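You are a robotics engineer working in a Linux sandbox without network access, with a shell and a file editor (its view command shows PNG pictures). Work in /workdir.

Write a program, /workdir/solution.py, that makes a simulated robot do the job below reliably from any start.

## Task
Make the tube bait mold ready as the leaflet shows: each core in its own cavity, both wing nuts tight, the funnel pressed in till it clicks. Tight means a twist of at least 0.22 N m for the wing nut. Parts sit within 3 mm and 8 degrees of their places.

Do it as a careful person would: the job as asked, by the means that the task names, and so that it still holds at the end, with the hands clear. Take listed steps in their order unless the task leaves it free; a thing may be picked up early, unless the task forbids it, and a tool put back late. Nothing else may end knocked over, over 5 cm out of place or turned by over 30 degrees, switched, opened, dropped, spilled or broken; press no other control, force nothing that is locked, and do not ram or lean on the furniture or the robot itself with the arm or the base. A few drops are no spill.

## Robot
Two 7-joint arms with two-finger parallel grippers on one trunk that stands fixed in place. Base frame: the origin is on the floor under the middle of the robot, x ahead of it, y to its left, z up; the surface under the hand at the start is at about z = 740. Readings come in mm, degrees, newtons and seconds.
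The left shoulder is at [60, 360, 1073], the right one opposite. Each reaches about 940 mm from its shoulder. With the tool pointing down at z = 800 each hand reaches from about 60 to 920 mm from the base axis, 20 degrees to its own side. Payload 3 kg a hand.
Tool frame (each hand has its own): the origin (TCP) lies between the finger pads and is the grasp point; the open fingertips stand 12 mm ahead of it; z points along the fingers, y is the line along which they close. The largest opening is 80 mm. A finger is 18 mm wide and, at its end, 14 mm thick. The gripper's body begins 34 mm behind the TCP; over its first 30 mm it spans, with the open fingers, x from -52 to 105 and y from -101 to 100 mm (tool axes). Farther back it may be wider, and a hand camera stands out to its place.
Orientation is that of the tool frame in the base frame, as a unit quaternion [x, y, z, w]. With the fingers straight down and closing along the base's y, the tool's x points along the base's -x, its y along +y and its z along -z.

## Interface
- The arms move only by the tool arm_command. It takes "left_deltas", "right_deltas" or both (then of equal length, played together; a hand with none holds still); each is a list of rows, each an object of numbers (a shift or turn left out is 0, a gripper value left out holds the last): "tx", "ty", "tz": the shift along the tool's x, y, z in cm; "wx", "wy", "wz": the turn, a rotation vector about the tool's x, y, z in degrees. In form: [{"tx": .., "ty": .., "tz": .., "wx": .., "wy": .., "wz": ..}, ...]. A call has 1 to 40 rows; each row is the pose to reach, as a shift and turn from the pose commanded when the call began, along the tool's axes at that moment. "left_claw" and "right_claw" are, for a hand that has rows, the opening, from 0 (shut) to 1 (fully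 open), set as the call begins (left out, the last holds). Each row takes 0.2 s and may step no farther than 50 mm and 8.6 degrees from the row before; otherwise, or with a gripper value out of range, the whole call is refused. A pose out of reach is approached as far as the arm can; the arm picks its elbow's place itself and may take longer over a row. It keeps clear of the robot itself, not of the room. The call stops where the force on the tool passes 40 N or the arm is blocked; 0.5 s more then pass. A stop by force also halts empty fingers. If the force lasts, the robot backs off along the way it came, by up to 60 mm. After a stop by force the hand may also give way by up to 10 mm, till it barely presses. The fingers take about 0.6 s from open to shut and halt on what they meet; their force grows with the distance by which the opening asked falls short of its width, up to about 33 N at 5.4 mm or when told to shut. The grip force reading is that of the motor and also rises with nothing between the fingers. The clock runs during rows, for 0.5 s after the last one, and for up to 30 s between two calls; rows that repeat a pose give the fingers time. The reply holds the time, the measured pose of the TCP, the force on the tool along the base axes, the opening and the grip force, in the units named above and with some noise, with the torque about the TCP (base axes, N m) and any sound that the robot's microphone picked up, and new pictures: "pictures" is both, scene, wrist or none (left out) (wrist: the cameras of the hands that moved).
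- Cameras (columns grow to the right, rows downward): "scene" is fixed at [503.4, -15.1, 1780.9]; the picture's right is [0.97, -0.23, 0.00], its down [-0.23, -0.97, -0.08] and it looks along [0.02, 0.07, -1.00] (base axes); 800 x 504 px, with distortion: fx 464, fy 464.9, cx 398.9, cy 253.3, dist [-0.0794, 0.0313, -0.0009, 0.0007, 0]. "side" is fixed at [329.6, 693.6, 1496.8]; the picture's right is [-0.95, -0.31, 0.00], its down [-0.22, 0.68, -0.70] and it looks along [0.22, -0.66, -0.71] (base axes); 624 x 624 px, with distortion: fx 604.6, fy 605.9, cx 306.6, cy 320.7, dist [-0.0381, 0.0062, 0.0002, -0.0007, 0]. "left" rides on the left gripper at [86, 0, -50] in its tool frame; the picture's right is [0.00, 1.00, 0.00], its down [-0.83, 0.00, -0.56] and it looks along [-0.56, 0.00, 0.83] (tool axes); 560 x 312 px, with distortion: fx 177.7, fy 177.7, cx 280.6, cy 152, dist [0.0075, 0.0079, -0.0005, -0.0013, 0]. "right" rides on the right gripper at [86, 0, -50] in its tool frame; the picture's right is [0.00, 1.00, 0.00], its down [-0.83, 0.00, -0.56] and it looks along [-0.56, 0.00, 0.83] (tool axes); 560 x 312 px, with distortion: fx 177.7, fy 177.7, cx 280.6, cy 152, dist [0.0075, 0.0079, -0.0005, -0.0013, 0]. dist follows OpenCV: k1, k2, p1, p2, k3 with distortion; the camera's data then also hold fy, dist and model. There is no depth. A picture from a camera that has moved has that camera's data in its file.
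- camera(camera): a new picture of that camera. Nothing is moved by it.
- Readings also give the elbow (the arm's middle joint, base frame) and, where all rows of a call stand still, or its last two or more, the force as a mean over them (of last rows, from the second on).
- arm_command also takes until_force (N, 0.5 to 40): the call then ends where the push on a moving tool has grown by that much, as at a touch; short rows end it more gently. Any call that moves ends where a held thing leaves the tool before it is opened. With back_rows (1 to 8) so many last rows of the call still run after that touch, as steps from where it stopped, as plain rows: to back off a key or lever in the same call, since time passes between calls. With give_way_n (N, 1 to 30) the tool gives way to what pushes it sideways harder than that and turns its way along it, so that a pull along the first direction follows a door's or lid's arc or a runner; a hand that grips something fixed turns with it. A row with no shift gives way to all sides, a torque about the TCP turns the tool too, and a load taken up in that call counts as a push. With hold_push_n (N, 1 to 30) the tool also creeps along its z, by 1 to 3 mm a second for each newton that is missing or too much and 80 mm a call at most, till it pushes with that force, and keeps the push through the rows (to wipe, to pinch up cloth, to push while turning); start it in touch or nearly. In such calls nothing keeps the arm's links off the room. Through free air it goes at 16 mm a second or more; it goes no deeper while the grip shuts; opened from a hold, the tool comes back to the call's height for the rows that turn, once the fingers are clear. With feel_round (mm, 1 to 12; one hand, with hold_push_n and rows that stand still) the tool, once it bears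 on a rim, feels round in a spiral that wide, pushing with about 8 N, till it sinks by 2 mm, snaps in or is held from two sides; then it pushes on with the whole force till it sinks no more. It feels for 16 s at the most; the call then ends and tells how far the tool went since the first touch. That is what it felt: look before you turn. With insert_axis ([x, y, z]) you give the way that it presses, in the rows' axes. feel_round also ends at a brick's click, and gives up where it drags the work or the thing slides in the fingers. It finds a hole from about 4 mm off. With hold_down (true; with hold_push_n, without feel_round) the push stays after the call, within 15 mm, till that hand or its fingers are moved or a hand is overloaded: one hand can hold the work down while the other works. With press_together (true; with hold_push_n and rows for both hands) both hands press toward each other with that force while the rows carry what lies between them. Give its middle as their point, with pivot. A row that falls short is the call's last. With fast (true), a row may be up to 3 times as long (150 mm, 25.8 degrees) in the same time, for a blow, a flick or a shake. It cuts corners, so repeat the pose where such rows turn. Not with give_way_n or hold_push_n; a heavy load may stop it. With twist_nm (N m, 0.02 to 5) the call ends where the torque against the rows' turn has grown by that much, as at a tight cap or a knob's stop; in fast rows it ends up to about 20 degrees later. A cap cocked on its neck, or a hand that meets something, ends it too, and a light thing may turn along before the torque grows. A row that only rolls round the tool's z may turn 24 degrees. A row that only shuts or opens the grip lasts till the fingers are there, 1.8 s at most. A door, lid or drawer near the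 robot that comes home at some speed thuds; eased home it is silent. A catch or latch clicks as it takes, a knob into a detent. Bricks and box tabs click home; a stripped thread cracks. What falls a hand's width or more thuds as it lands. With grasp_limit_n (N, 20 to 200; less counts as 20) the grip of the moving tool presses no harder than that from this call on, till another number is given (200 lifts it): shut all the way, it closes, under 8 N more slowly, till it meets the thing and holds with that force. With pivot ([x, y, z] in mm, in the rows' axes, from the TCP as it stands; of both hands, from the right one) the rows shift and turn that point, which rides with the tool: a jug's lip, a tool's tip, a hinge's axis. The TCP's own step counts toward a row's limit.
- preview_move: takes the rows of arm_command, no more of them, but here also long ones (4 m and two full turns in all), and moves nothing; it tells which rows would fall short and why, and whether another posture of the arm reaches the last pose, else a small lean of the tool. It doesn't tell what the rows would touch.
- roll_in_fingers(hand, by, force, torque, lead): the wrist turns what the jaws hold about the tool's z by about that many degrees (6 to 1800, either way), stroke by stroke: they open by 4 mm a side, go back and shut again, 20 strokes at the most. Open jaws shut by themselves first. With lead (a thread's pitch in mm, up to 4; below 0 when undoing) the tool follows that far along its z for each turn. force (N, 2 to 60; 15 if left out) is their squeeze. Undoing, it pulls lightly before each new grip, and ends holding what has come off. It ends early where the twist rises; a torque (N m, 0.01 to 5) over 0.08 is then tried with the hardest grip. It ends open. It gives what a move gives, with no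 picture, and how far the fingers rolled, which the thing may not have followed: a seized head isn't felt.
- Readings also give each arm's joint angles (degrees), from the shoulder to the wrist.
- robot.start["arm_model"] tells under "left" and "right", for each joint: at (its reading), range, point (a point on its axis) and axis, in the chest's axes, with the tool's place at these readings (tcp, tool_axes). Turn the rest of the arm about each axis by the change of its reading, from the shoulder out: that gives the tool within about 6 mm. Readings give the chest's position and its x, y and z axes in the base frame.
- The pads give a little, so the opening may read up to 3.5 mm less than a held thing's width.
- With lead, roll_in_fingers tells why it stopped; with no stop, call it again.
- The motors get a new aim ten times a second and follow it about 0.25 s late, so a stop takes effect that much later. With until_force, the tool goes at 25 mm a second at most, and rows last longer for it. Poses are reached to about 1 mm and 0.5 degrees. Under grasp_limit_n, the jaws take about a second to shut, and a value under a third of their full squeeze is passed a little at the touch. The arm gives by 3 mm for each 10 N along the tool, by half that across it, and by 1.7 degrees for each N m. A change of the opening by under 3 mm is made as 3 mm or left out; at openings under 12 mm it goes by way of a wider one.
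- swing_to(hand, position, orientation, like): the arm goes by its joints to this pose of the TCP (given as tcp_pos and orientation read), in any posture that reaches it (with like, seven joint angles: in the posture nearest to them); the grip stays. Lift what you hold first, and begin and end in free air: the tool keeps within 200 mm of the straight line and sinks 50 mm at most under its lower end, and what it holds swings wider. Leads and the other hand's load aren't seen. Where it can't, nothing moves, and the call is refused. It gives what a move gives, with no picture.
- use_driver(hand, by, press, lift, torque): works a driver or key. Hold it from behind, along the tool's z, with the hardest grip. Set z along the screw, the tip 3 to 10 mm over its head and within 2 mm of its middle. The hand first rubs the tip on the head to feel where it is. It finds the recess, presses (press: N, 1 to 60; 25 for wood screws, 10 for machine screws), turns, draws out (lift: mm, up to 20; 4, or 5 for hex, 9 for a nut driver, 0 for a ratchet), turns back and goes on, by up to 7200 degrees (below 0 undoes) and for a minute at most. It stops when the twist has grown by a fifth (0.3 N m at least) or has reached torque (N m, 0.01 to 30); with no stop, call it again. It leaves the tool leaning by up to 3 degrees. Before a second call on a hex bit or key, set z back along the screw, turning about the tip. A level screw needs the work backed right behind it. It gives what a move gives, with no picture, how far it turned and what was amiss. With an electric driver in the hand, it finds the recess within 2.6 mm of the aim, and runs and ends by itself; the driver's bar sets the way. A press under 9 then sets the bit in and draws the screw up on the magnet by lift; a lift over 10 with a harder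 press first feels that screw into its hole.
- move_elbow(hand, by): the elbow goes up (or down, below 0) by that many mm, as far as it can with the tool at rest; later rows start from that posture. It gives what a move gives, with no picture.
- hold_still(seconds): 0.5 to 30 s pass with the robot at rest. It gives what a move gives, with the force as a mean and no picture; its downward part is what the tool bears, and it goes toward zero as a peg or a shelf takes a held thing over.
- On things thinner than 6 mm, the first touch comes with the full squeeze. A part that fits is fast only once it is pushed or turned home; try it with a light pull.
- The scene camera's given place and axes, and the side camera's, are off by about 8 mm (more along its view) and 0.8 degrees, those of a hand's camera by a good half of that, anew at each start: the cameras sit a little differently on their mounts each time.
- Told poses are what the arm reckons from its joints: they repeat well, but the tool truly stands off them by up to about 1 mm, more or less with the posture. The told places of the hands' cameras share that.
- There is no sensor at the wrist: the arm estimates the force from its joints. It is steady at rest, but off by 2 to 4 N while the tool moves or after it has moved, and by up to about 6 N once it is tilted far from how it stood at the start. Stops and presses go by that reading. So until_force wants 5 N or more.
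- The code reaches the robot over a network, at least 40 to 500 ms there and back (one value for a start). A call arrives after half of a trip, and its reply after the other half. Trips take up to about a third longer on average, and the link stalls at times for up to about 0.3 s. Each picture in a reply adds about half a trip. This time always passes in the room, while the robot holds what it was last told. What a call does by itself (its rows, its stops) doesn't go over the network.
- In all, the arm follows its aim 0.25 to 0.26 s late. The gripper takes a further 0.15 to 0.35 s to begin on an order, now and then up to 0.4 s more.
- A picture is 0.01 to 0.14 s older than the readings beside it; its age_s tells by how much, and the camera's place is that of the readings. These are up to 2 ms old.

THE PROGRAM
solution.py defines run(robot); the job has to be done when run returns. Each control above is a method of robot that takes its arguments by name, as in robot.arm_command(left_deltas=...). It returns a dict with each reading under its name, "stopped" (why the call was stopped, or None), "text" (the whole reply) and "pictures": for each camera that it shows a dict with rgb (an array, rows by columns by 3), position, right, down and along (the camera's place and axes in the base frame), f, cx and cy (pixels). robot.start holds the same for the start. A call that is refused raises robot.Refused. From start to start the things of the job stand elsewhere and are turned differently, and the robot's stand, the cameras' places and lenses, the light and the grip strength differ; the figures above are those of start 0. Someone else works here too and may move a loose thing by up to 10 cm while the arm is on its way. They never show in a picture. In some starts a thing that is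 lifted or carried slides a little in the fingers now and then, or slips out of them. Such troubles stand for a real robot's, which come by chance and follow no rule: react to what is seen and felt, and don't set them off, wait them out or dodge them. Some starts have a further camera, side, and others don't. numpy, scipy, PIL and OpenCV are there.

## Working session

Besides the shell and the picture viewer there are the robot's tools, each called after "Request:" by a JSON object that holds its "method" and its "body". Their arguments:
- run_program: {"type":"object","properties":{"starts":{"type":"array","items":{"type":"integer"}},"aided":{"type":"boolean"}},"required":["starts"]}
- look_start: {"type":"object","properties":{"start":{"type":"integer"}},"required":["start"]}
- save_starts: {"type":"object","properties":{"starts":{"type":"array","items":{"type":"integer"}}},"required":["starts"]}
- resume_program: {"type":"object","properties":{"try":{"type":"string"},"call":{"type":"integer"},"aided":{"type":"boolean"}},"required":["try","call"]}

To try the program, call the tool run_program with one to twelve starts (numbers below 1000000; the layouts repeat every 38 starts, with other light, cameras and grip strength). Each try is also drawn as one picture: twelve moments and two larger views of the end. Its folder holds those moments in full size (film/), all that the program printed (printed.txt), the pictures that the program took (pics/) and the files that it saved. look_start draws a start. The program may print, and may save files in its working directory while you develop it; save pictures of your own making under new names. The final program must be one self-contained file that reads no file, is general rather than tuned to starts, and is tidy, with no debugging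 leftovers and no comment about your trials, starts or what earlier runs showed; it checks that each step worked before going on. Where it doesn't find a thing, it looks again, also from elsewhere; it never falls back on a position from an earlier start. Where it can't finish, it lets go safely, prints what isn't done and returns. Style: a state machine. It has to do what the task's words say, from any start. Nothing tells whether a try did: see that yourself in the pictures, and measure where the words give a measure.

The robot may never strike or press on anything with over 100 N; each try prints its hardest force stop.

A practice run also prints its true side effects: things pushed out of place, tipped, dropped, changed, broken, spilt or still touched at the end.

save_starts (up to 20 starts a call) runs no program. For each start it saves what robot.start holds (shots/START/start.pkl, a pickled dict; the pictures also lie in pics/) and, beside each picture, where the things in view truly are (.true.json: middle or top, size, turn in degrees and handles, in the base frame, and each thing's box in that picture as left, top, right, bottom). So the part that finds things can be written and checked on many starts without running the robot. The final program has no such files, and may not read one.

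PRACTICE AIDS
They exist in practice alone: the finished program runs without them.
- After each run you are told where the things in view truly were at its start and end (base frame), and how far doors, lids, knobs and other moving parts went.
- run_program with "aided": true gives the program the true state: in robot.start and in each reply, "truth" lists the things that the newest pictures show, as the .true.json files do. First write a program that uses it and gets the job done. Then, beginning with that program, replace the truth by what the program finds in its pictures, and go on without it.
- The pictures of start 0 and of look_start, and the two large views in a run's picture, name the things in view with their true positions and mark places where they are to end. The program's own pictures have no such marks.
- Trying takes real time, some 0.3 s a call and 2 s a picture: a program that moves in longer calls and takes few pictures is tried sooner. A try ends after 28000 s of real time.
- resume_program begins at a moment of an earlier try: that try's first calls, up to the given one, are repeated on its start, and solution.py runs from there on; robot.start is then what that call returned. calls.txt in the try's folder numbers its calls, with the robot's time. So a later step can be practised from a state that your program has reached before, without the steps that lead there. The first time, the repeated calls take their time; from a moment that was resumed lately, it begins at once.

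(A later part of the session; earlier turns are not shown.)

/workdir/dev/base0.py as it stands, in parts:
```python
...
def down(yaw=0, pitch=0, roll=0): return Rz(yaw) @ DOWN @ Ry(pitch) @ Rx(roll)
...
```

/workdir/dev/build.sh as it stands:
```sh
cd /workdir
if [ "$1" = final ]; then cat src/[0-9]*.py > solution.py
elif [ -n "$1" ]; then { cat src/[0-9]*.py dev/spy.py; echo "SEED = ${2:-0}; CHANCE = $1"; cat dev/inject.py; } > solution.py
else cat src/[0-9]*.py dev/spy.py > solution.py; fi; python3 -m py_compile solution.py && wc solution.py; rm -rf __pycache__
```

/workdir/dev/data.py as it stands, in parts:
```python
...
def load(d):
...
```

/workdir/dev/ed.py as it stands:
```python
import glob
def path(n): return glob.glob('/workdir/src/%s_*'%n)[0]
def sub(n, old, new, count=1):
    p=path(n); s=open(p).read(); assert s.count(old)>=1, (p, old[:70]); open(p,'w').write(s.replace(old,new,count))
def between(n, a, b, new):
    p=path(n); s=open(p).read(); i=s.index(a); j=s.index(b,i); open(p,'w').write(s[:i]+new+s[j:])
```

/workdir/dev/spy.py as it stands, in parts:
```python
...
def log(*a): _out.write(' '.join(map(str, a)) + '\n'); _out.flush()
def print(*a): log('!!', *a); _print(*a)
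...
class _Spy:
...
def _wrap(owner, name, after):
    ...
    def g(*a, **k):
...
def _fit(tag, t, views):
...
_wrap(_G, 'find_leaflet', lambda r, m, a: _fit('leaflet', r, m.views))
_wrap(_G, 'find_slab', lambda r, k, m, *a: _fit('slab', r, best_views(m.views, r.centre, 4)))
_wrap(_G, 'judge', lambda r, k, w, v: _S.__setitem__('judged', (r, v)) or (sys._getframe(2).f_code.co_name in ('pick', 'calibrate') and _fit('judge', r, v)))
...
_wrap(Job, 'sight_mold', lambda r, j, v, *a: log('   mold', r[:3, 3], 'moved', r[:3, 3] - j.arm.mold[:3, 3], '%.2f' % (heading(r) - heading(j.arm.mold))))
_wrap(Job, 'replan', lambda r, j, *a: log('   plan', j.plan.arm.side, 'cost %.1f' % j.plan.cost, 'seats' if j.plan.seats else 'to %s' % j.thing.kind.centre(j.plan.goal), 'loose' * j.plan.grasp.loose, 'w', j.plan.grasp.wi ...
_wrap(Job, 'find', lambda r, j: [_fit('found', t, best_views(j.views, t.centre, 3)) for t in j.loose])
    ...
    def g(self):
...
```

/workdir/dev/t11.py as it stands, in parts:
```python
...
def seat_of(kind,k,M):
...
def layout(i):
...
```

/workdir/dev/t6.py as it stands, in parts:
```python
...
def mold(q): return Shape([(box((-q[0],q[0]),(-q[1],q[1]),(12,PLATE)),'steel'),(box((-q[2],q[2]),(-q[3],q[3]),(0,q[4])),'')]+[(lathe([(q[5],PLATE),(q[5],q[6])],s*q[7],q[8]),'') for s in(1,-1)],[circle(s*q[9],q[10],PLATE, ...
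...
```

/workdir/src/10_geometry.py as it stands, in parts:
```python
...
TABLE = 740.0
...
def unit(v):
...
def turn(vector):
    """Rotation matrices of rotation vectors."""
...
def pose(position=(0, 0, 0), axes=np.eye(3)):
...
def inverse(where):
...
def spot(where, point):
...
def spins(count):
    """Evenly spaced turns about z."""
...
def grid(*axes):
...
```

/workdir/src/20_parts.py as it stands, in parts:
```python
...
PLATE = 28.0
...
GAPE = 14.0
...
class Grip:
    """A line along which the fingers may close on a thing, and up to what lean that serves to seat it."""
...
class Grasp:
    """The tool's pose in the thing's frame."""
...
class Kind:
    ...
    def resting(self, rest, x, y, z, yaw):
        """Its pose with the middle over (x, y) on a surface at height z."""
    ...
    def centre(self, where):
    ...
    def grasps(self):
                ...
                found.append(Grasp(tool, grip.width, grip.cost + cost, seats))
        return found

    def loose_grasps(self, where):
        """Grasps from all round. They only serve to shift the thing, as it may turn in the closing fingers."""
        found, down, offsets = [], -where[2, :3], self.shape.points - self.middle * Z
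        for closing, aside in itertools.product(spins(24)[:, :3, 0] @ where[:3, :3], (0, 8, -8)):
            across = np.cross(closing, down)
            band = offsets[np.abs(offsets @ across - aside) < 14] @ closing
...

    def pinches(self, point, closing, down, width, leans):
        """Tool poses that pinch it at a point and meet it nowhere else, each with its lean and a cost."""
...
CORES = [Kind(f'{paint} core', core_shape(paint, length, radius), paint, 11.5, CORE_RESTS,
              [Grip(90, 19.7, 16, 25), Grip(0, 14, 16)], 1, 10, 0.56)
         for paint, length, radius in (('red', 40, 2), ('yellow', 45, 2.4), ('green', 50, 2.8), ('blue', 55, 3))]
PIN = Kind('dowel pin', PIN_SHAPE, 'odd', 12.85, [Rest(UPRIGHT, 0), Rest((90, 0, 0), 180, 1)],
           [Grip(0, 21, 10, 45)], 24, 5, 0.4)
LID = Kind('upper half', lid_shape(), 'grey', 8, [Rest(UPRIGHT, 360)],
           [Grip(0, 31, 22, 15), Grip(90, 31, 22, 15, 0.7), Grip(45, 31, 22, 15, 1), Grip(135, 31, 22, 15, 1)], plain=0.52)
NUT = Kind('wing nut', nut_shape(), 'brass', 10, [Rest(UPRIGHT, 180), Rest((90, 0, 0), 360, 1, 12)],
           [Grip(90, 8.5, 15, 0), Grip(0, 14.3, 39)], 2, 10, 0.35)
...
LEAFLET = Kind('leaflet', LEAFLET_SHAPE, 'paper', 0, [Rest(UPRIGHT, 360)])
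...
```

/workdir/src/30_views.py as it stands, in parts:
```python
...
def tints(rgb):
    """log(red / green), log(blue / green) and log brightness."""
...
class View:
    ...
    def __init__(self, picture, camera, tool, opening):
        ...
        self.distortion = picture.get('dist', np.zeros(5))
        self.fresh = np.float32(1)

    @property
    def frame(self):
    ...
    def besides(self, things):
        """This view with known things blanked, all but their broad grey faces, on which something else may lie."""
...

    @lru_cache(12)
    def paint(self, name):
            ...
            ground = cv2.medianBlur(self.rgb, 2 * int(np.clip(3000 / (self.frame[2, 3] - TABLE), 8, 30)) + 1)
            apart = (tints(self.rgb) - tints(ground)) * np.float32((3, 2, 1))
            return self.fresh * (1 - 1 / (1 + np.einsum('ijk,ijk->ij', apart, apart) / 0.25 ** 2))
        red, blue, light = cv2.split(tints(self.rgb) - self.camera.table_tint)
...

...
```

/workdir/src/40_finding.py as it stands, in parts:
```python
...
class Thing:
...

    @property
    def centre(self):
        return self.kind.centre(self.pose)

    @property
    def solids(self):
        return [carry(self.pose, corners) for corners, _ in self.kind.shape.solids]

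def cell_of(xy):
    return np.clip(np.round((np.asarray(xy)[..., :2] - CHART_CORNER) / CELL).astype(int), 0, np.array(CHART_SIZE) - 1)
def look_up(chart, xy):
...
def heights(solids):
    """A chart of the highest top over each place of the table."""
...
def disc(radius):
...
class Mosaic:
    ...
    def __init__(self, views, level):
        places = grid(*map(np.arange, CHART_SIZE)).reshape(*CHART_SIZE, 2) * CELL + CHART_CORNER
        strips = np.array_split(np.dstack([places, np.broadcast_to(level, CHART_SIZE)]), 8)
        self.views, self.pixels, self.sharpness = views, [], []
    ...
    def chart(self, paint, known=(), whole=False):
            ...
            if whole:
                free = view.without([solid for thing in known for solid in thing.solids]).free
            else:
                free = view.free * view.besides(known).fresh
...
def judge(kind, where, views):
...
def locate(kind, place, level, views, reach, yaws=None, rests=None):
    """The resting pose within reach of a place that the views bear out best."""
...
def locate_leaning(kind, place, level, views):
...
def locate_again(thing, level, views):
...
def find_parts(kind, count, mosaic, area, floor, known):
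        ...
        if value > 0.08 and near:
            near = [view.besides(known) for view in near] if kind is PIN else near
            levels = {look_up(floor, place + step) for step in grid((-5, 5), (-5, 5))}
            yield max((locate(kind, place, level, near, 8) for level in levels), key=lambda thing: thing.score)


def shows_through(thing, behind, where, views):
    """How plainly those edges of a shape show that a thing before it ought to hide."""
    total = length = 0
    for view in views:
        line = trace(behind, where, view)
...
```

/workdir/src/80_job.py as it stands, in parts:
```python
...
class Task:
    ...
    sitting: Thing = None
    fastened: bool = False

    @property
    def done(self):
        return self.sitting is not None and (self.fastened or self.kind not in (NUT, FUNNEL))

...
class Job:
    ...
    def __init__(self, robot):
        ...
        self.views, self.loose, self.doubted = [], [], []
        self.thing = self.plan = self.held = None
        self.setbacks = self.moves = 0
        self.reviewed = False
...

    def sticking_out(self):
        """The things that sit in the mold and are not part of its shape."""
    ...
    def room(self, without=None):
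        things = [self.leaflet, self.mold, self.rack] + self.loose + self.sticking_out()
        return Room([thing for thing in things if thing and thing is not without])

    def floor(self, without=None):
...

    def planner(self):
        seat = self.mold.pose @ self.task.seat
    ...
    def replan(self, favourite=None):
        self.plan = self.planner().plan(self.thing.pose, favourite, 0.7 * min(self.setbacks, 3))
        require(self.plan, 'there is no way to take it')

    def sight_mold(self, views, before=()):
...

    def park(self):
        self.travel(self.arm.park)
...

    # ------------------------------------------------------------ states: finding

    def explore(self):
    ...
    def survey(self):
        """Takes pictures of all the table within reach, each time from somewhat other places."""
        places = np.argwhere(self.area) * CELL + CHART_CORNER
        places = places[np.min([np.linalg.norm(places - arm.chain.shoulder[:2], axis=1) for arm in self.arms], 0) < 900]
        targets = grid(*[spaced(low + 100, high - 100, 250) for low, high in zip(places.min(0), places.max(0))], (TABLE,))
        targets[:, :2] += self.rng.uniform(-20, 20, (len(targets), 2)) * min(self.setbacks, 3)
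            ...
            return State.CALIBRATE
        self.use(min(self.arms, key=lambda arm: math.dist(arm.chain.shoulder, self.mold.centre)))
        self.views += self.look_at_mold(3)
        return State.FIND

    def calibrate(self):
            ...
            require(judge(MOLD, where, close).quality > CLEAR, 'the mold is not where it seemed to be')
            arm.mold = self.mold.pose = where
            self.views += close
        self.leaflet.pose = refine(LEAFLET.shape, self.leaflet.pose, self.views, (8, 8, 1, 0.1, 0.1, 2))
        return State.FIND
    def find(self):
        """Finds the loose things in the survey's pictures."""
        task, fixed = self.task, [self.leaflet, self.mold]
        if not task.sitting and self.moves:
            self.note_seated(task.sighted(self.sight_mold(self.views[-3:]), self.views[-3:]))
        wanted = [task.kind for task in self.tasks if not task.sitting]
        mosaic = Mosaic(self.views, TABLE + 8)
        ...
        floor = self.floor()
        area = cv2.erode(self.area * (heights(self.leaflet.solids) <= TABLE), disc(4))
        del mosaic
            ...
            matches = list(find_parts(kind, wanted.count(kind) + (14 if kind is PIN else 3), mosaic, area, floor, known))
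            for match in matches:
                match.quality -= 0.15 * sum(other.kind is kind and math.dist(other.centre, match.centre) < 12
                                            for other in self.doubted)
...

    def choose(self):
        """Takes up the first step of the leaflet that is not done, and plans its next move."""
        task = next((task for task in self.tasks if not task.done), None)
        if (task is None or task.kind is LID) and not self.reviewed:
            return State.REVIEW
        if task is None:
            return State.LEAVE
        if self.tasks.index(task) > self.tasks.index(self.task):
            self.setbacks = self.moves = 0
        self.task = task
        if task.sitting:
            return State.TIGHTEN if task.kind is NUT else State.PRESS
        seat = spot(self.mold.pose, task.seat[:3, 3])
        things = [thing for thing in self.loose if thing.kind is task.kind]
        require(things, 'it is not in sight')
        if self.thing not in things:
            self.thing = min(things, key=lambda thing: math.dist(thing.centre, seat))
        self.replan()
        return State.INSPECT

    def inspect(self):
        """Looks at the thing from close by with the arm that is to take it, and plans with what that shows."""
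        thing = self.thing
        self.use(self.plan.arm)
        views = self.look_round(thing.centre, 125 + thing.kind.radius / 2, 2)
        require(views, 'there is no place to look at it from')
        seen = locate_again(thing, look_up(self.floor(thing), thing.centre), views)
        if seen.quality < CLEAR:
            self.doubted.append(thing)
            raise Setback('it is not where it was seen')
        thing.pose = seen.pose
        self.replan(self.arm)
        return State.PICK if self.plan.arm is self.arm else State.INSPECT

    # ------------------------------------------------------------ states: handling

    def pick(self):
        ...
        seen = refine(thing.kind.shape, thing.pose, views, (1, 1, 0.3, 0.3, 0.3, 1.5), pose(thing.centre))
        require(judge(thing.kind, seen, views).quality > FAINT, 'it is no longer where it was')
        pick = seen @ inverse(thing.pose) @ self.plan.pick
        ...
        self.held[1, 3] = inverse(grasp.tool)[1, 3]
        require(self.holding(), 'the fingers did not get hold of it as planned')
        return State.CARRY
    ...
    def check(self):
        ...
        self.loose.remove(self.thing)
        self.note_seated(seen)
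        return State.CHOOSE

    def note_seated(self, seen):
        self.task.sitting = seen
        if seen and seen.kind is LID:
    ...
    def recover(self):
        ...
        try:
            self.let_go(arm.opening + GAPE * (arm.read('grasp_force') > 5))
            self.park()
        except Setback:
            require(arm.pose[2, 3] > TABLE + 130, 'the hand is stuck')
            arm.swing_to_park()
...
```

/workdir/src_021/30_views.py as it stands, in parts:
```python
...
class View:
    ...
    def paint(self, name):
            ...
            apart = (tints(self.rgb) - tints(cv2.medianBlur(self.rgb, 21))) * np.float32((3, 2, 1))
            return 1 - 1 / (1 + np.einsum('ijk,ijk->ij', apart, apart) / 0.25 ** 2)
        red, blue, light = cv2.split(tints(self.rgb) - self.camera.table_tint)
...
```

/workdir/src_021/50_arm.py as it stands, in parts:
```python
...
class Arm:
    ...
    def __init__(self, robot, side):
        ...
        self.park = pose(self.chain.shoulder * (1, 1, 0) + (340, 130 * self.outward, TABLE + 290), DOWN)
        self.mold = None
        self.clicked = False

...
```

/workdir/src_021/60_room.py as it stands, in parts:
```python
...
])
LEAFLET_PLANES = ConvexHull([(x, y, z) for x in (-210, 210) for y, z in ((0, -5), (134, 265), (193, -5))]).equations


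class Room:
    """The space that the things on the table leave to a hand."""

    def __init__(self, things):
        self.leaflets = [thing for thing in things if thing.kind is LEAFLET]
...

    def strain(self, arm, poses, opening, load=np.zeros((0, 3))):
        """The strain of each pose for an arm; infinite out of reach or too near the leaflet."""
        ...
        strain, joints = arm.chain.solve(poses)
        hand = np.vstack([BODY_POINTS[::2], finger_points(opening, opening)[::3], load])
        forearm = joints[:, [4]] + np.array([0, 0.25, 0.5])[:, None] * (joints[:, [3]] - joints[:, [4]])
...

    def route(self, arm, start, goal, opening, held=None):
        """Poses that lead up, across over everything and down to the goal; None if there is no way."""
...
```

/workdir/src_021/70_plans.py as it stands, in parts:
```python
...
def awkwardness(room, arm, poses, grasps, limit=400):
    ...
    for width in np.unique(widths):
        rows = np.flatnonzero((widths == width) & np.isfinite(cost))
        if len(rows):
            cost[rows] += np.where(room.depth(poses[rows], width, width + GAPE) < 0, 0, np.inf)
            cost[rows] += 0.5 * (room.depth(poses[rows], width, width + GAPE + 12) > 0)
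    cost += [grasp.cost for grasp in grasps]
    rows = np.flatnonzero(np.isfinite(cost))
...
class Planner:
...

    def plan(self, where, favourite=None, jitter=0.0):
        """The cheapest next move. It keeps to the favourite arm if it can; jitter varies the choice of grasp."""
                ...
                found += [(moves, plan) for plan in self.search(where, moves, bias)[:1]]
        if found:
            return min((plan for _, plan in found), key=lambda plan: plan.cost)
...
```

View /workdir/view/a.png

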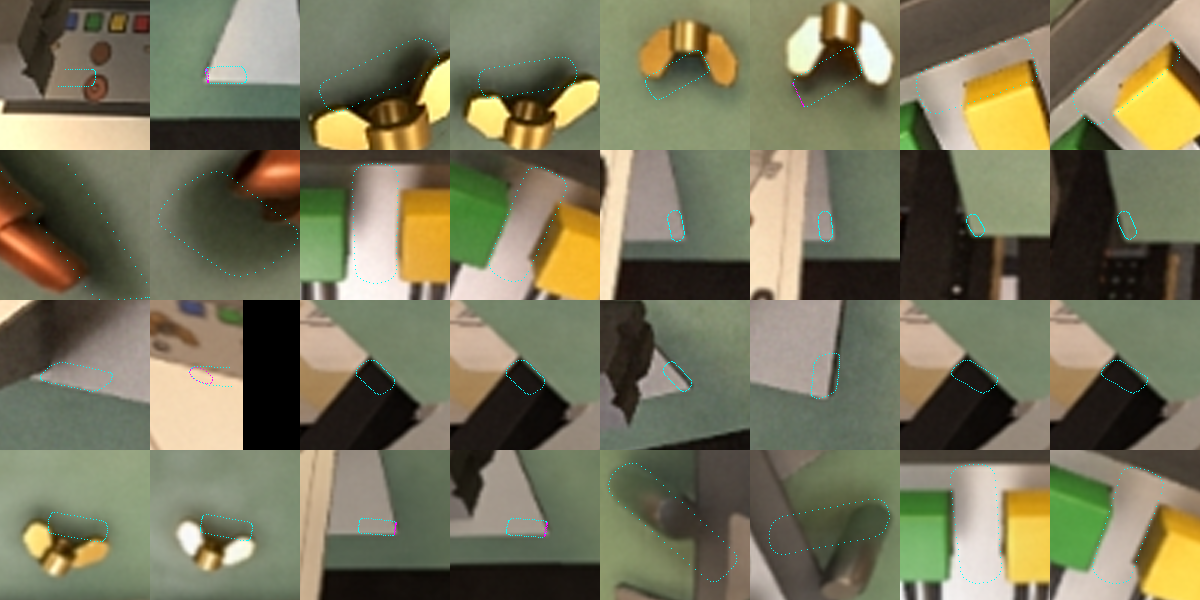

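```bash
cd /workdir && cat > /tmp/e4.py <<'EOF'
exec(open('/workdir/dev/ed.py').read())
sub(30,"        self.fresh = np.float32(1)\n","        self.fresh, self.earlier = np.float32(1), None\n")
between(30,"    @lru_cache(12)","            apart =",'''    def ground(self):
        """The picture without its small things or, if there is an earlier one from here, without its new things."""
        if self.earlier is None:
            return cv2.medianBlur(self.rgb, 2 * int(np.clip(3000 / (self.frame[2, 3] - TABLE), 8, 30)) + 1)
        before = cv2.convertScaleAbs(self.earlier.rgb, alpha=np.median((self.rgb + 1.0) / (self.earlier.rgb + 1.0)))
        return np.clip(self.rgb, cv2.erode(before, None), cv2.dilate(before, None))

    @lru_cache(12)
    def paint(self, name):
        """How much each pixel looks like a paint. 'odd' is whatever stands out from the ground."""
        if name == 'odd':
''')
sub(30,"tints(ground))","tints(self.ground()))")
sub(30,"return self.fresh * (1 - 1 / (1 + np.einsum('ijk,ijk->ij', apart, apart) / 0.25 ** 2))","return 1 - 1 / (1 + np.einsum('ijk,ijk->ij', apart, apart) / 0.25 ** 2)")
between(40,"            near = [view.besides(known) for view in near] if kind is PIN else near","def shows_through",'''            near = [view.besides(known) for view in near] if kind is PIN else near
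            levels = {look_up(floor, place + step) for step in grid((-12, 0, 12), (-12, 0, 12))}
            found = [locate(kind, place, level, near, 8)]
            if kind is PIN and len(levels) > 1:
                found.append(locate_leaning(kind, place, max(levels), near))
            yield max(found, key=lambda thing: thing.score)


''')
sub(40,"def cell_of(xy):",'''def chart_places():
    return grid(*map(np.arange, CHART_SIZE)).reshape(*CHART_SIZE, 2) * CELL + CHART_CORNER


def cell_of(xy):''')
sub(40,'''        places = grid(*map(np.arange, CHART_SIZE)).reshape(*CHART_SIZE, 2) * CELL + CHART_CORNER
        strips = np.array_split(np.dstack([places, np.broadcast_to(level, CHART_SIZE)]), 8)''','''        strips = np.array_split(np.dstack([chart_places(), np.broadcast_to(level, CHART_SIZE)]), 8)''')
# room
between(60,"LEAFLET_PLANES =","class Room",'''LEAFLET_STAND = np.array([(x, y, z) for x in (-210, 210) for y, z in ((0, -5), (134, 265), (193, -5))])
LEAFLET_PLANES = ConvexHull(LEAFLET_STAND).equations


''')
sub(60,'''    """The space that the things on the table leave to a hand."""

    def __init__(self, things):''','''    """The space that the things on the table leave to a hand, above a least height."""

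    def __init__(self, things, least=TABLE):''')
sub(60,"for solid in thing.solids])\n","for solid in thing.solids]).clip(least)\n")
between(60,"        hand = np.vstack([BODY_POINTS[::2]","    def route",'''        tips = np.vstack([finger_points(opening, opening)[::3], load])
        forearm = joints[:, [4]] + np.array([0, 0.25, 0.5])[:, None] * (joints[:, [3]] - joints[:, [4]])
        links = np.hstack([carry(poses, grid((0,), (0,), (-125, -170, -215, -250))), forearm])
        gap = np.min([self.leaflet_gap(points).min(1) - margin
                      for points, margin in ((carry(poses, tips), 0), (carry(poses, BODY_POINTS[::2]), 7), (links, 69))], 0)
        return np.where(gap > 0, strain + np.clip(1 - gap / 23, 0, None), np.inf)

''')
# plans
between(70,"    def plan(self, where","        if found:",'''    def plan(self, where, favourite=None, jitter=0.0, fewest=0, patient=True):
        """The cheapest next move. It keeps to the favourite arm if it can; jitter varies the choice of grasp.

        fewest moves have to come before the seating one; if patient, one more is made where that is easier.
        """
        def bias(arm):
            return self.rng.uniform(0, jitter) + 1.2 * (favourite not in (None, arm))

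        where, found = levelled(self.kind, where), []
        for moves in range(fewest, 4):
            if not found or patient and moves == found[0][0] + 1 and found[0][1].cost > MOVE_COST * moves:
                found += [(moves, plan) for plan in self.search(where, moves, bias)[:1]]
''')
# job
sub(80,'''        self.thing = self.plan = self.held = None
''','''        self.thing = self.plan = self.held = self.lost_at = None
''')
sub(80,'''        return Room([thing for thing in things if thing and thing is not without])
''','''        lid_astray = self.task.kind is LID and self.lost_at is not None
        return Room([thing for thing in things if thing and thing is not without], TABLE + 105 * lid_astray)
''')
sub(80,'''        self.plan = self.planner().plan(self.thing.pose, favourite, 0.7 * min(self.setbacks, 3))
        require(self.plan, 'there is no way to take it')
''','''        jitter, unchecked = 0.7 * min(self.setbacks, 3), self.task.kind is LID and not self.reviewed
        self.plan = self.planner().plan(self.thing.pose, favourite, jitter, int(unchecked), not self.moves)

    def doubt(self, condition, otherwise):
        """As require; a match at this place then counts for less in later searches."""
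        if not condition:
            self.doubted.append(self.thing)
        require(condition, otherwise)
''')
sub(80,'''    # ------------------------------------------------------------ states: finding
''','''    def look_again(self, earlier):
        """A view from just where an earlier one was taken, in which what has come since stands out."""
        self.travel(earlier.tool)
        view = self.arm.look()
        view.earlier = earlier
        return view

    # ------------------------------------------------------------ states: finding
''')
sub(80,'''        self.use(min(self.arms, key=lambda arm: math.dist(arm.chain.shoulder, self.mold.centre)))
        self.views += self.look_at_mold(3)
''','''        self.use(self.nearest_arm(self.mold))
        earlier = [view for view in self.arm.first_views if self.room().depth(view.tool[None], WIDE, WIDE) < -5]
        self.views += map(self.look_again, earlier) if self.task.kind is PIN and earlier else self.look_at_mold(3)
''')
sub(80,'''    def park(self):''','''    def nearest_arm(self, thing):
        return min(self.arms, key=lambda arm: math.dist(arm.chain.shoulder, thing.centre))

    def park(self):''')
sub(80,'''            arm.mold = self.mold.pose = where
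''','''            arm.mold = self.mold.pose = where
            arm.first_views = close
''')
sub(50,"        self.mold = None\n","        self.mold, self.first_views = None, []\n")
sub(80,'''        places = np.argwhere(self.area) * CELL + CHART_CORNER
        places = places[np.min([np.linalg.norm(places - arm.chain.shoulder[:2], axis=1) for arm in self.arms], 0) < 900]
''','''        places = chart_places()[self.within(900) > 0]
''')
sub(80,'''    def planner(self):''','''    def within(self, reach):
        """The chart's cells on the table that lie so near to a shoulder."""
        places = chart_places()
        return self.area * (np.min([np.linalg.norm(places - arm.chain.shoulder[:2], axis=2) for arm in self.arms], 0) < reach)

    def planner(self):''')
sub(80,"area = cv2.erode(self.area * (heights(self.leaflet.solids) <= TABLE), disc(4))","area = cv2.erode(self.within(960), disc(8)) * (heights([carry(self.leaflet.pose, LEAFLET_STAND)]) <= TABLE)")
between(80,"            for match in matches:\n","    def choose",'''            for match in sorted(matches, key=self.likelihood, reverse=True):
                same = [other for other in self.loose if other.kind is kind]
                if (match.quality > FAINT and len(same) < wanted.count(kind)
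                        and all(math.dist(other.centre, match.centre) > 12 for other in same)):
                    self.loose.append(match)
        if task.sitting or any(thing.kind is task.kind for thing in self.loose):
            self.lost_at = None
        return State.CHOOSE

    def likelihood(self, match):
        """A match counts for less where one has proved false, and far from where the thing was lost."""
        doubts = sum(other.kind is match.kind and math.dist(other.centre, match.centre) < 12 for other in self.doubted)
        away = 0 if self.lost_at is None else min(math.dist(match.centre, self.lost_at), 300)
        return match.quality - 0.15 * doubts - away / 2000

''')
between(80,"    def choose(self):","    # ------------------------------------------------------------ states: handling",'''    def choose(self):
        """Takes up the first step of the leaflet that is not done, and plans its next move."""
        task = next((task for task in self.tasks if not task.done), None)
        if task is None:
            return State.LEAVE if self.reviewed else State.REVIEW
        if self.tasks.index(task) > self.tasks.index(self.task):
            self.setbacks = self.moves = 0
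        self.task = task
        if task.sitting:
            return State.TIGHTEN if task.kind is NUT else State.PRESS
        seat = spot(self.mold.pose, task.seat[:3, 3])
        things = [thing for thing in self.loose if thing.kind is task.kind]
        require(things, 'it is not in sight')
        if self.thing not in things:
            self.thing = min(things, key=lambda thing: math.dist(thing.centre, seat) - 1000 * min(thing.quality, SURE))
        if task.kind is LID and not self.reviewed and self.thing.centre[2] < TABLE + 12:
            return State.REVIEW
        self.replan()
        return State.INSPECT

    def inspect(self):
        """Looks at the thing from close by with the arm that is to take it, and plans with what that shows."""
        thing = self.thing
        self.use(self.plan.arm if self.plan else self.nearest_arm(thing))
        views = self.look_round(thing.centre, 125 + thing.kind.radius / 2, 2 + (self.setbacks > 1))
        self.doubt(views, 'there is no place to look at it from')
        seen = locate_again(thing, look_up(self.floor(thing), thing.centre), views)
        self.doubt(seen.quality > CLEAR, 'it is not where it was seen')
        thing.pose = seen.pose
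        self.replan(self.arm)
        self.doubt(self.plan, 'there is no way to take it')
        return State.PICK if self.plan.arm is self.arm else State.INSPECT

''')
sub(80,"        require(judge(thing.kind, seen, views).quality > FAINT, 'it is no longer where it was')","        self.doubt(judge(thing.kind, seen, views).quality > FAINT, 'it is no longer where it was')")
sub(80,"        require(self.holding(), 'the fingers did not get hold of it as planned')","        self.doubt(self.holding(), 'the fingers did not get hold of it as planned')")
sub(80,'''        try:
            self.let_go(arm.opening + GAPE * (arm.read('grasp_force') > 5))
            self.park()
''','''        try:
            dropped = self.held is not None
            self.let_go(arm.opening + GAPE * (arm.read('grasp_force') > 5))
            if dropped:
                self.lost_at = arm.pose[:3, 3]
            self.park()
''')
s=open('/workdir/dev/spy.py').read()
s=s.replace("lambda r, j, *a: log('   plan', j.plan.arm.side,","lambda r, j, *a: log('   plan NONE') if not j.plan else log('   plan', j.plan.arm.side,")
s=s.replace("_wrap(_G, 'find_slab',","_wrap(_G, 'find_lid', lambda r, m, *a: _fit('lid', r, best_views(m.views, r.centre, 4)))\n_wrap(_G, 'find_slab',")
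open('/workdir/dev/spy.py','w').write(s)
EOF
python3 /tmp/e4.py && sh dev/build.sh && cat dev/t11.py | head -40; (python3 dev/t16.py '021_start1[0234]' 2 > /tmp/a.txt 2>&1 & python3 dev/t16.py '021_start1[567]' 2 > /tmp/b.txt 2>&1; wait); cat /tmp/a.txt /tmp/b.txt
```

```text
 1992 11790 98027 solution.py
exec(open('/workdir/dev/lib.py').read())
from truth import truth
import types
def seat_of(kind,k,M):
    if kind in CORES: return M@pose((*POCKETS[CORES.index(kind)],PLATE-8))
    if kind is PIN: return M@pose((*DOWELS[k],PLATE-11))
    if kind is LID: return M@pose((0,0,PLATE))
    if kind is NUT: return M@pose((*STUDS[k],51))
    if kind is FUNNEL: return M@pose((*SPRUE,LID_TOP-9))
def layout(i):
    T=true_things(truth(i)); M=[t for t in T if t.kind is MOLD]
    if not M: return None
    M=M[0]
    if not any(t.kind is LEAFLET for t in T):
        x=max(M.pose[0,3]+175,max(t.centre[0] for t in T if abs(t.centre[1]-M.pose[1,3]-30)<230)+60)
        T.append(Thing(LEAFLET,flat_pose(x,M.pose[1,3]+30,TABLE,-90)))
    area=np.zeros(CHART_SIZE,np.uint8); a=cell_of(M.pose[:2,3]+(-240,-520)); b=cell_of(M.pose[:2,3]+(450,480)); area[a[0]:b[0],a[1]:b[1]]=1
    return T,M,area
if __name__=='__main__':
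  for i in map(int,sys.argv[1:]):
    s=pickle.load(open(f'shots/{i}/start.pkl','rb')); robot=types.SimpleNamespace(start=s)
    arms=[Arm(robot,h) for h in('left','right')]
    L=layout(i)
    if not L: continue
    T,M,area=L; out=[]
    rng=np.random.default_rng(0); t00=time.time()
    jobs=[(k,0) for k in CORES]+[(PIN,0),(PIN,1),(LID,0),(NUT,0),(NUT,1),(FUNNEL,0)]; done=set()
    for kind,k in jobs:
        t=[t for t in T if t.kind is kind and t not in done][0]; txt=kind.name[:3]+':'
        for n in range(5):
            t0=time.time(); seat=seat_of(kind,k,M.pose); P=Planner(kind,arms,Room([o for o in T if o is not t]),area,seat,rng); p=P.plan(t.pose)
            if not p: txt+='NONE(%d,%d)'%tuple(t.centre[:2]); t.pose=seat; break
            txt+='%s%.1f%s%s'%(p.arm.side[0],p.cost,'L' if p.grasp.loose else '','(%.0fs)'%(time.time()-t0) if time.time()-t0>4 else '')
            t.pose=p.goal
            if p.seats: break
        done.add(t); out.append(txt)
    print(i,' '.join(out),'%.0fs'%(time.time()-t00),flush=True)
021_start10 6 first dowel pin | half 0.96, funnel 0.97, nut 0.96, nut 0.76, pin 0.61 OFF94, pin 0.47 OFF139 27s
021_start10 7 first dowel pin | half 0.92, funnel 1.00, nut 0.87, nut 0.87, pin 0.92, pin 0.71 22s
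021_start12 6 second dowel pin | half 0.98, funnel 1.01, nut 0.87, nut 0.75, pin 1.10 26s
021_start12 7 second dowel pin | half 0.94, funnel 1.09, nut 0.96, nut 0.86, pin 1.06 16s
021_start13 10 first dowel pin | half 0.98, funnel 0.98 OFF22, nut 0.87, nut 0.53, pin 1.09, pin 0.73 26s
021_start13 11 second dowel pin | half 0.96, funnel 0.71, nut 0.85, nut 0.55, pin 0.74 38s
021_start14 7 second dowel pin | half 0.90, funnel 0.86, nut 0.93, nut 0.85, pin 0.95 20s
021_start14 8 first dowel pin | half 1.01, funnel 1.12, nut 0.99, nut 0.88, pin 0.51, pin 0.45 OFF225 24s
021_start15 12 upper half | half 0.91, funnel 1.09, nut 0.63, nut 0.59 19s
021_start15 13 upper half | half 0.90, funnel 1.16, nut 0.67, nut 0.49 30s
021_start16 5 second dowel pin | half 0.90, funnel 1.11, nut 0.96, nut 0.79, pin 0.71 18s
021_start16 6 second dowel pin | half 0.94, funnel 1.00, nut 0.97, nut 0.87, pin 0.76 19s
021_start17 6 first dowel pin | half 1.00, funnel 0.93, nut 0.85, nut 0.82, pin 1.00, pin 0.64 28s
021_start17 7 second dowel pin | half 1.00, funnel 1.08, nut 0.80, nut 0.80, pin 0.61 39s
```

```bash
cd /workdir && cat > /tmp/e5.py <<'EOF'
exec(open('/workdir/dev/ed.py').read())
sub(80,'''    fastened: bool = False

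''','''    fastened: bool = False
    moves: int = 0
    setbacks: int = 0

''')
sub(80,"        self.setbacks = self.moves = 0\n        self.reviewed","        self.reviewed")
sub(80,'''        if self.tasks.index(task) > self.tasks.index(self.task):
            self.setbacks = self.moves = 0
''','')
p=path(80); s=open(p).read()
s=s.replace('self.setbacks','self.task.setbacks').replace('self.moves','self.task.moves')
s=s.replace("min(self.task.setbacks, 3)","self.unrest")
open(p,'w').write(s)
sub(80,'''    def sticking_out(self):''','''    @property
    def unrest(self):
        """How much to vary the ways of looking and grasping: the more, the more has gone wrong."""
        return min(self.task.setbacks, 3)

    def sticking_out(self):''')
sub(80,'''        task, fixed = self.task, [self.leaflet, self.mold]
        if not task.sitting and self.task.moves:
            self.note_seated(task.sighted(self.sight_mold(self.views[-3:]), self.views[-3:]))
''','''        fixed, close = [self.leaflet, self.mold], self.views[-3:]
        for task in self.tasks:
            if task.moves and not task.sitting:
                self.note_seated(task, task.sighted(self.sight_mold(close), close))
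''')
sub(80,"        if task.sitting or any(thing.kind is task.kind for thing in self.loose):","        if self.task.sitting or any(thing.kind is self.task.kind for thing in self.loose):")
sub(80,"        self.note_seated(seen)\n","        self.note_seated(self.task, seen)\n")
sub(80,'''    def note_seated(self, seen):
        self.task.sitting = seen''','''    def note_seated(self, task, seen):
        task.sitting = seen''')
EOF
python3 /tmp/e5.py && sh dev/build.sh && cat > dev/t17.py <<'EOF'
import sys; A=sys.argv[1:]; __name__='x'
exec(open('/workdir/dev/t11.py').read())
for i in map(int,A):
    s=pickle.load(open(f'shots/{i}/start.pkl','rb')); robot=types.SimpleNamespace(start=s)
    arms=[Arm(robot,h) for h in('left','right')]
    L=layout(i)
    if not L: continue
    T,M,area=L; T=[t for t in T if t.kind not in CORES+[PIN]]+[Thing(k,seat_of(k,0,M.pose)) for k in CORES]; rng=np.random.default_rng(i); out=[]; t00=time.time()
    lf=[t for t in T if t.kind is LEAFLET][0]
    for case in ('table','table','table','side','plate','step','leaflet'):
        room=Room(T); yaw=rng.uniform(0,180); lying=PIN.rests[1]
        if case=='table':
            while True:
                p=M.pose[:2,3]+rng.uniform((-190,-300),(170,300))
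                if look_up(cv2.dilate(room.tops,disc(16)),p)<=TABLE and room.leaflet_gap(np.append(p,745)[None])>15: break
            w=PIN.resting(lying,*p,TABLE,yaw)
        if case=='side':
            sg=rng.choice((-1,1)); w=M.pose@PIN.resting(lying,rng.uniform(-70,70),sg*62.5,0,90)
        if case=='plate': w=M.pose@PIN.resting(lying,rng.uniform(-45,45),23,PLATE,rng.uniform(70,110))
        if case=='step': w=M.pose@PIN.resting(PIN.rests[0],rng.uniform(-60,60),51,12,0)
        if case=='leaflet': w=lf.pose@PIN.resting(lying,rng.uniform(-150,150),-4,0,90+rng.uniform(-15,15))
        txt=case+':'
        for n in range(5):
            P=Planner(PIN,arms,room,area,seat_of(PIN,int(rng.integers(2)) if n==0 else k,M.pose),rng); k=0 if spot(inverse(M.pose),P.seats[0,:3,3])[0]<0 else 1; p=P.plan(w,None,.7,0,n==0)
            if not p: txt+='NONE'; break
            txt+='%s%.1f%s'%(p.arm.side[0],p.cost,'L' if p.grasp.loose else '')
            w=p.goal
            if p.seats: txt+='(%.0f)'%np.linalg.norm(lean_of(p.goal@p.grasp.tool)); break
        out.append(txt)
    print(i,' '.join(out),'%.0fs'%(time.time()-t00),flush=True)
EOF
(python3 dev/t17.py 0 1 2 3 4 > /tmp/a.txt 2>&1 & python3 dev/t17.py 5 6 7 8 9 > /tmp/b.txt 2>&1; wait); cat /tmp/a.txt /tmp/b.txt
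```

```text
 1997 11811 98170 solution.py
0 table:l5.7l0.3(5) table:l6.8r0.0(5) table:l8.7l6.2r0.2(0) side:NONE plate:l9.8l5.9r0.1(5) step:l1.7(35) leaflet:r8.7Ll9.3l6.4l0.3(5) 67s
2 table:l8.1l5.8r0.2(10) table:r6.1l0.2(0) table:l8.2l5.6r0.3(10) side:NONE plate:l9.6l6.2l0.0(5) step:l2.5l0.1(10) leaflet:l8.1Ll6.1l0.2(10) 38s
3 table:l6.5r0.1(5) table:r9.9r6.0r0.1(0) table:r10.3r5.9l0.0(0) side:NONE plate:l3.5Lr5.8r0.2(15) step:r2.2r0.2(5) leaflet:l7.9Ll5.7l0.1(0) 40s
4 table:l6.0r0.3(10) table:r8.1l6.2l0.1(5) table:r9.8l5.8r0.3(15) side:NONE plate:l9.9l5.9r0.2(5) step:r3.3(35) leaflet:l9.1Ll8.2r6.0r0.4(5) 40s
5 table:l9.4r5.7r0.1(5) table:r3.5Lr7.9l5.8l0.1(5) table:l7.9r5.8r0.1(0) side:NONE plate:r9.6r5.7r0.1(10) step:l2.1l0.2(10) leaflet:r7.9Ll6.2l0.1(5) 54s
6 table:r5.8r0.1(5) table:l6.1l0.1(5) table:l8.3r5.7l0.1(5) side:NONE plate:r9.3r5.8r0.1(0) step:l1.7(35) leaflet:l8.3Ll8.2l6.0l0.1(10) 48s
7 table:l8.1l5.8r0.1(0) table:l8.0l6.0l0.2(5) table:l6.3r0.2(5) side:NONE plate:l6.7r0.1(10) step:l2.1r0.1(5) leaflet:l8.3Ll6.2l0.1(5) 38s
8 table:r4.1Lr5.6r0.0(0) table:l6.0l0.1(5) table:l6.2l0.3(5) side:NONE plate:r6.1r0.0(5) step:r2.2l0.1(0) leaflet:r9.1Ll5.8l0.1(0) 33s
9 table:l10.0l5.6r0.2(5) table:r6.5r0.2(10) table:r5.7Lr6.0r0.0(0) side:NONE plate:r3.3Ll6.4l0.3(10) step:r3.1r0.2(5) leaflet:NONE 25s
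```

```bash
cd /workdir && cat > /tmp/e6.py <<'EOF'
exec(open('/workdir/dev/ed.py').read())
sub(20,'''        for closing, aside in itertools.product(spins(24)[:, :3, 0] @ where[:3, :3], (0, 8, -8)):
''','''        level = unit(np.cross(down, Z if abs(down[2]) < 0.7 else Y))
        for closing, aside in itertools.product(turn(np.outer(range(0, 360, 15), down)) @ level, (0, 3, -3, 8, -8)):
''')
sub(20,"[Grip(0, 21, 10, 45)]","[Grip(0, 21, 10, 35)]")
s=open('/workdir/dev/t17.py').read()
s=s.replace("('table','table','table','side','plate','step','leaflet')","('side','side','end','leaflet','leaflet','stepl')")
s=s.replace("        txt=case","        if case=='end': w=M.pose@PIN.resting(lying,rng.choice((-1,1))*99.5,rng.choice((-1,1))*rng.uniform(28,50),0,0)\n        if case=='stepl': w=M.pose@PIN.resting(lying,rng.uniform(-60,60),rng.choice((-1,1))*50.5,12,90)\n        txt=case")
open('/workdir/dev/t17.py','w').write(s)
EOF
python3 /tmp/e6.py; (python3 dev/t17.py 0 2 3 4 > /tmp/a.txt 2>&1 & python3 dev/t17.py 5 6 7 9 > /tmp/b.txt 2>&1; wait); cat /tmp/a.txt /tmp/b.txt
```

```text
0 side:l5.6Ll6.3r0.1(5) side:r5.5Ll7.2r0.2(5) end:NONE leaflet:r7.8Ll9.1l6.4r0.1(10) leaflet:r10.3Ll7.6r0.4(15) stepl:r5.6Ll6.9r0.2(5) 25s
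2 side:l5.4Lr8.4l6.5l0.1(5) side:NONE end:NONE leaflet:NONE leaflet:NONE stepl:r5.6Lr8.2l6.4l0.2(5) 21s
3 side:r5.4Ll6.8r0.2(15) side:r5.4Lr8.4r5.6r0.1(10) end:NONE leaflet:l7.6Lr6.2l0.1(10) leaflet:NONE stepl:l5.5Ll6.1r0.0(5) 32s
4 side:r5.9Lr7.9l6.0r0.3(5) side:l6.8Lr5.9l0.2(5) end:NONE leaflet:NONE leaflet:NONE stepl:NONE 15s
5 side:l5.4Ll6.1l0.2(5) side:l5.9Ll6.6r0.2(0) end:NONE leaflet:NONE leaflet:r10.5Ll6.2l0.2(0) stepl:l5.7Ll6.2r0.1(5) 17s
6 side:r5.6Ll6.3r0.0(5) side:r5.6Lr8.6l6.0l0.1(5) end:NONE leaflet:l8.2Ll8.3r5.8r0.3(10) leaflet:NONE stepl:r4.2Ll6.7r0.1(5) 27s
7 side:r5.5Ll6.7l0.1(5) side:NONE end:NONE leaflet:r7.8Ll10.8l5.6l0.1(5) leaflet:r8.1Ll5.9l0.0(0) stepl:l5.7Ll6.7r0.0(5) 22s
9 side:r6.1Ll6.1l0.2(5) side:NONE end:NONE leaflet:NONE leaflet:r10.7Ll6.2r0.1(0) stepl:r7.9Ll6.3r0.3(5) 12s
```

```bash
cd /workdir && cat > /tmp/e7.py <<'EOF'
exec(open('/workdir/dev/ed.py').read())
between(20,"        for closing, aside in itertools.product(turn(","        return found\n\n    def pinches",'''        for closing, aside, rise in itertools.product(turn(np.outer(range(0, 360, 15), down)) @ level, (0, 3, -3, 8, -8), (0, 2.5)):
            across = np.cross(closing, down)
            band = offsets[np.abs(offsets @ across - aside) < 14] @ closing
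            if np.max(offsets @ across * np.sign(aside)) >= 1.5 * abs(aside) and np.ptp(band) < 50:
                point = self.middle * Z + across * aside - down * rise + closing * (band.max() + band.min()) / 2
                width = round(np.ptp(band))
                found += [Grasp(tool, width, cost + width / 20 + abs(aside) / 8 + rise / 2, loose=True)
                          for tool, _, cost in self.pinches(point, closing, down, width, range(-48, 49, 12))]
''')
s=open('/workdir/dev/t17.py').read()
s=s.replace("if not p: txt+='NONE'; break","""if not p:
                G=PIN.loose_grasps(w); po=w@np.array([g.tool for g in G]); W=np.array([g.width for g in G]); ok=np.zeros(len(G),bool)
                for x in np.unique(W): ok[W==x]=room.depth(po[W==x],x,x+GAPE)<0
                txt+='NONE%s clear %d reach %s room %s picks %d'%(spot(inverse(M.pose),PIN.centre(w)).round(),ok.sum(),[int(np.isfinite(a.chain.solve(po[ok])[0]).sum()) if ok.any() else 0 for a in arms],[int(np.isfinite(room.strain(a,po[ok],40)).sum()) for a in arms],len(P.picks(w[None],G,lambda a:0))); break""")
open('/workdir/dev/t17.py','w').write(s)
EOF
python3 /tmp/e7.py; (python3 dev/t17.py 0 2 3 4 > /tmp/a.txt 2>&1 & python3 dev/t17.py 5 6 7 9 > /tmp/b.txt 2>&1; wait); cat /tmp/a.txt /tmp/b.txt
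```

```text
0 side:l6.0Ll6.3l0.2(10) side:l7.0Ll6.8r0.2(5) end:r8.9Ll8.2l6.4l0.0(5) leaflet:NONE[-137.  232.    5.] clear 3516 reach [2731, 0] room [11, 0] picks 0 leaflet:NONE[-22. 232.   5.] clear 3516 reach [2383, 0] room [9, 0] picks 0 stepl:l4.6Ll6.9r0.1(5) 44s
2 side:l5.4Lr8.2l6.3l0.0(5) side:r5.9Ll8.3l5.8l0.2(5) end:NONE[100. -34.   5.] clear 0 reach [0, 0] room [0, 0] picks 0 leaflet:NONE[-195.  160.    5.] clear 3516 reach [2248, 0] room [13, 0] picks 0 leaflet:NONE[-104.  157.    5.] clear 3344 reach [819, 0] room [3, 0] picks 0 stepl:l4.2Ll6.6l0.1(0) 40s
3 side:l5.4Ll5.7r0.2(5) side:r5.4Lr8.6l6.1r0.2(5) end:NONE[100.  32.   5.] clear 0 reach [0, 0] room [0, 0] picks 0 leaflet:l9.7Ll5.7r0.2(15) leaflet:r9.0Ll6.0r0.1(5) stepl:l5.4Ll5.8r0.0(5) 42s
4 side:r5.8Lr8.0l6.3r0.2(5) side:l6.4Ll6.2l0.3(5) end:NONE[100. -41.   5.] clear 0 reach [0, 0] room [0, 0] picks 0 leaflet:NONE[-65. 176.   5.] clear 3380 reach [0, 0] room [0, 0] picks 0 leaflet:NONE[101. 176.   5.] clear 3065 reach [0, 0] room [0, 0] picks 0 stepl:r7.5Ll8.0l5.7l0.2(5) 26s
5 side:l5.4Ll7.0l0.1(5) side:r6.9Ll7.1r0.2(10) end:NONE[100.  30.   5.] clear 0 reach [0, 0] room [0, 0] picks 0 leaflet:r9.2Ll5.9l0.2(5) leaflet:r8.0Ll6.4l0.1(10) stepl:l4.2Ll6.2r0.2(10) 29s
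6 side:l5.6Ll5.7r0.2(0) side:r6.8Ll6.6l0.2(0) end:NONE[-99.  38.   5.] clear 0 reach [0, 0] room [0, 0] picks 0 leaflet:NONE[ 95. 246.   5.] clear 3436 reach [48, 652] room [0, 0] picks 0 leaflet:NONE[-156.  246.    5.] clear 3516 reach [2305, 0] room [7, 0] picks 0 stepl:r5.4Ll6.5r0.2(5) 30s
7 side:l5.5Ll6.2l0.1(0) side:l5.6Lr5.9l0.1(5) end:r7.9Lr6.0l0.2(5) leaflet:l8.3Ll5.9r0.1(10) leaflet:NONE[-143.  221.    5.] clear 3516 reach [622, 0] room [6, 0] picks 0 stepl:r5.4Ll6.6r0.2(10) 28s
9 side:r6.1Ll6.6r0.2(10) side:r5.7Ll6.5r0.1(0) end:l8.6Lr6.1r0.3(5) leaflet:NONE[-45. 179.   5.] clear 3366 reach [0, 0] room [0, 0] picks 0 leaflet:NONE[-95. 179.   5.] clear 3462 reach [0, 0] room [0, 0] picks 0 stepl:l4.3Ll6.3r0.2(10) 25s
```

```bash
cd /workdir && cat > /tmp/e8.py <<'EOF'
exec(open('/workdir/dev/ed.py').read())
between(60,"    def strain(self","    def route",'''    def hand_gap(self, poses, opening, load=np.zeros((0, 3))):
        """The room that a hand and its load have to spare before the leaflet."""
        tips = np.vstack([finger_points(opening, opening)[::3], load])
        return np.minimum(self.leaflet_gap(carry(poses, tips)).min(1), self.leaflet_gap(carry(poses, BODY_POINTS[::2])).min(1) - 7)

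    def strain(self, arm, poses, opening, load=np.zeros((0, 3))):
        """The strain of each pose for an arm; infinite out of reach or too near the leaflet."""
        if not len(poses):
            return np.zeros(0)
        strain, joints = arm.chain.solve(poses)
        forearm = joints[:, [4]] + np.array([0, 0.25, 0.5])[:, None] * (joints[:, [3]] - joints[:, [4]])
        links = np.hstack([carry(poses, grid((0,), (0,), (-125, -170, -215, -250))), forearm])
        gap = np.minimum(self.hand_gap(poses, opening, load), self.leaflet_gap(links).min(1) - 69)
        return np.where(gap > 0, strain + np.clip(1 - gap / 23, 0, None), np.inf)

''')
sub(70,'''            cost[rows] += np.where(room.depth(poses[rows], width, width + GAPE) < 0, 0, np.inf)
            cost[rows] += 0.5 * (room.depth(poses[rows], width, width + GAPE + 12) > 0)
''','''            clear = (room.depth(poses[rows], width, width + GAPE) < 0) & (room.hand_gap(poses[rows], width + GAPE) > 0)
            cost[rows] += np.where(clear, 0.5 * (room.depth(poses[rows], width, width + GAPE + 12) > 0), np.inf)
''')
sub(70,'''        rows = np.flatnonzero((widths == width) & np.isfinite(cost))
        if len(rows):
''','''        same = np.flatnonzero((widths == width) & np.isfinite(cost))
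        for rows in (same[first:first + 500] for first in range(0, len(same), 500)):
''')
EOF
python3 /tmp/e8.py; sed -i "s/('side','side','end','leaflet','leaflet','stepl')/('leaflet','leaflet','leaflet')/" dev/t17.py; (python3 dev/t17.py 0 2 3 > /tmp/a.txt 2>&1 & python3 dev/t17.py 6 7 > /tmp/b.txt 2>&1; wait); cat /tmp/a.txt /tmp/b.txt; python3 dev/t15.py runs/020_start1 | tail -8; sh dev/build.sh "dict(pin=.9,half=.9,nut=.6,funnel=.7)" 1
```

```text
0 leaflet:l8.0Ll6.3r0.3(5) leaflet:l8.9Lr8.4l5.9r0.3(10) leaflet:l7.8Ll9.0l6.3r0.3(0) 30s
2 leaflet:l10.3Ll6.1l0.1(5) leaflet:l8.1Ll6.1l0.0(5) leaflet:NONE[ 21. 153.   5.] clear 3176 reach [98, 74] room [0, 0] picks 0 12s
3 leaflet:r8.9Ll5.8r0.3(0) leaflet:r8.9Ll6.1r0.1(10) leaflet:r9.0Ll6.3l0.1(10) 12s
6 leaflet:l9.0Ll8.3l5.7l0.1(0) leaflet:r7.7Ll8.6l5.8l0.3(10) leaflet:r7.9Ll8.4l5.9r0.1(10) 31s
7 leaflet:r9.0Lr5.7l0.1(5) leaflet:l7.9Ll5.9l0.1(0) leaflet:r8.7Ll5.8r0.1(5) 11s
wing nut 0.67 [632.46   6.37 748.76]
dowel pin 1.11 [ 736.42 -287.26  753.12]
dowel pin 0.89 [ 850.17 -350.77  753.59]
red core peak MB 364 cpu 28.6
blue core peak MB 364 cpu 28.8
upper half peak MB 364 cpu 30.4
funnel peak MB 364 cpu 30.6
first wing nut peak MB 364 cpu 33.0
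 2024 12027 99964 solution.py
```

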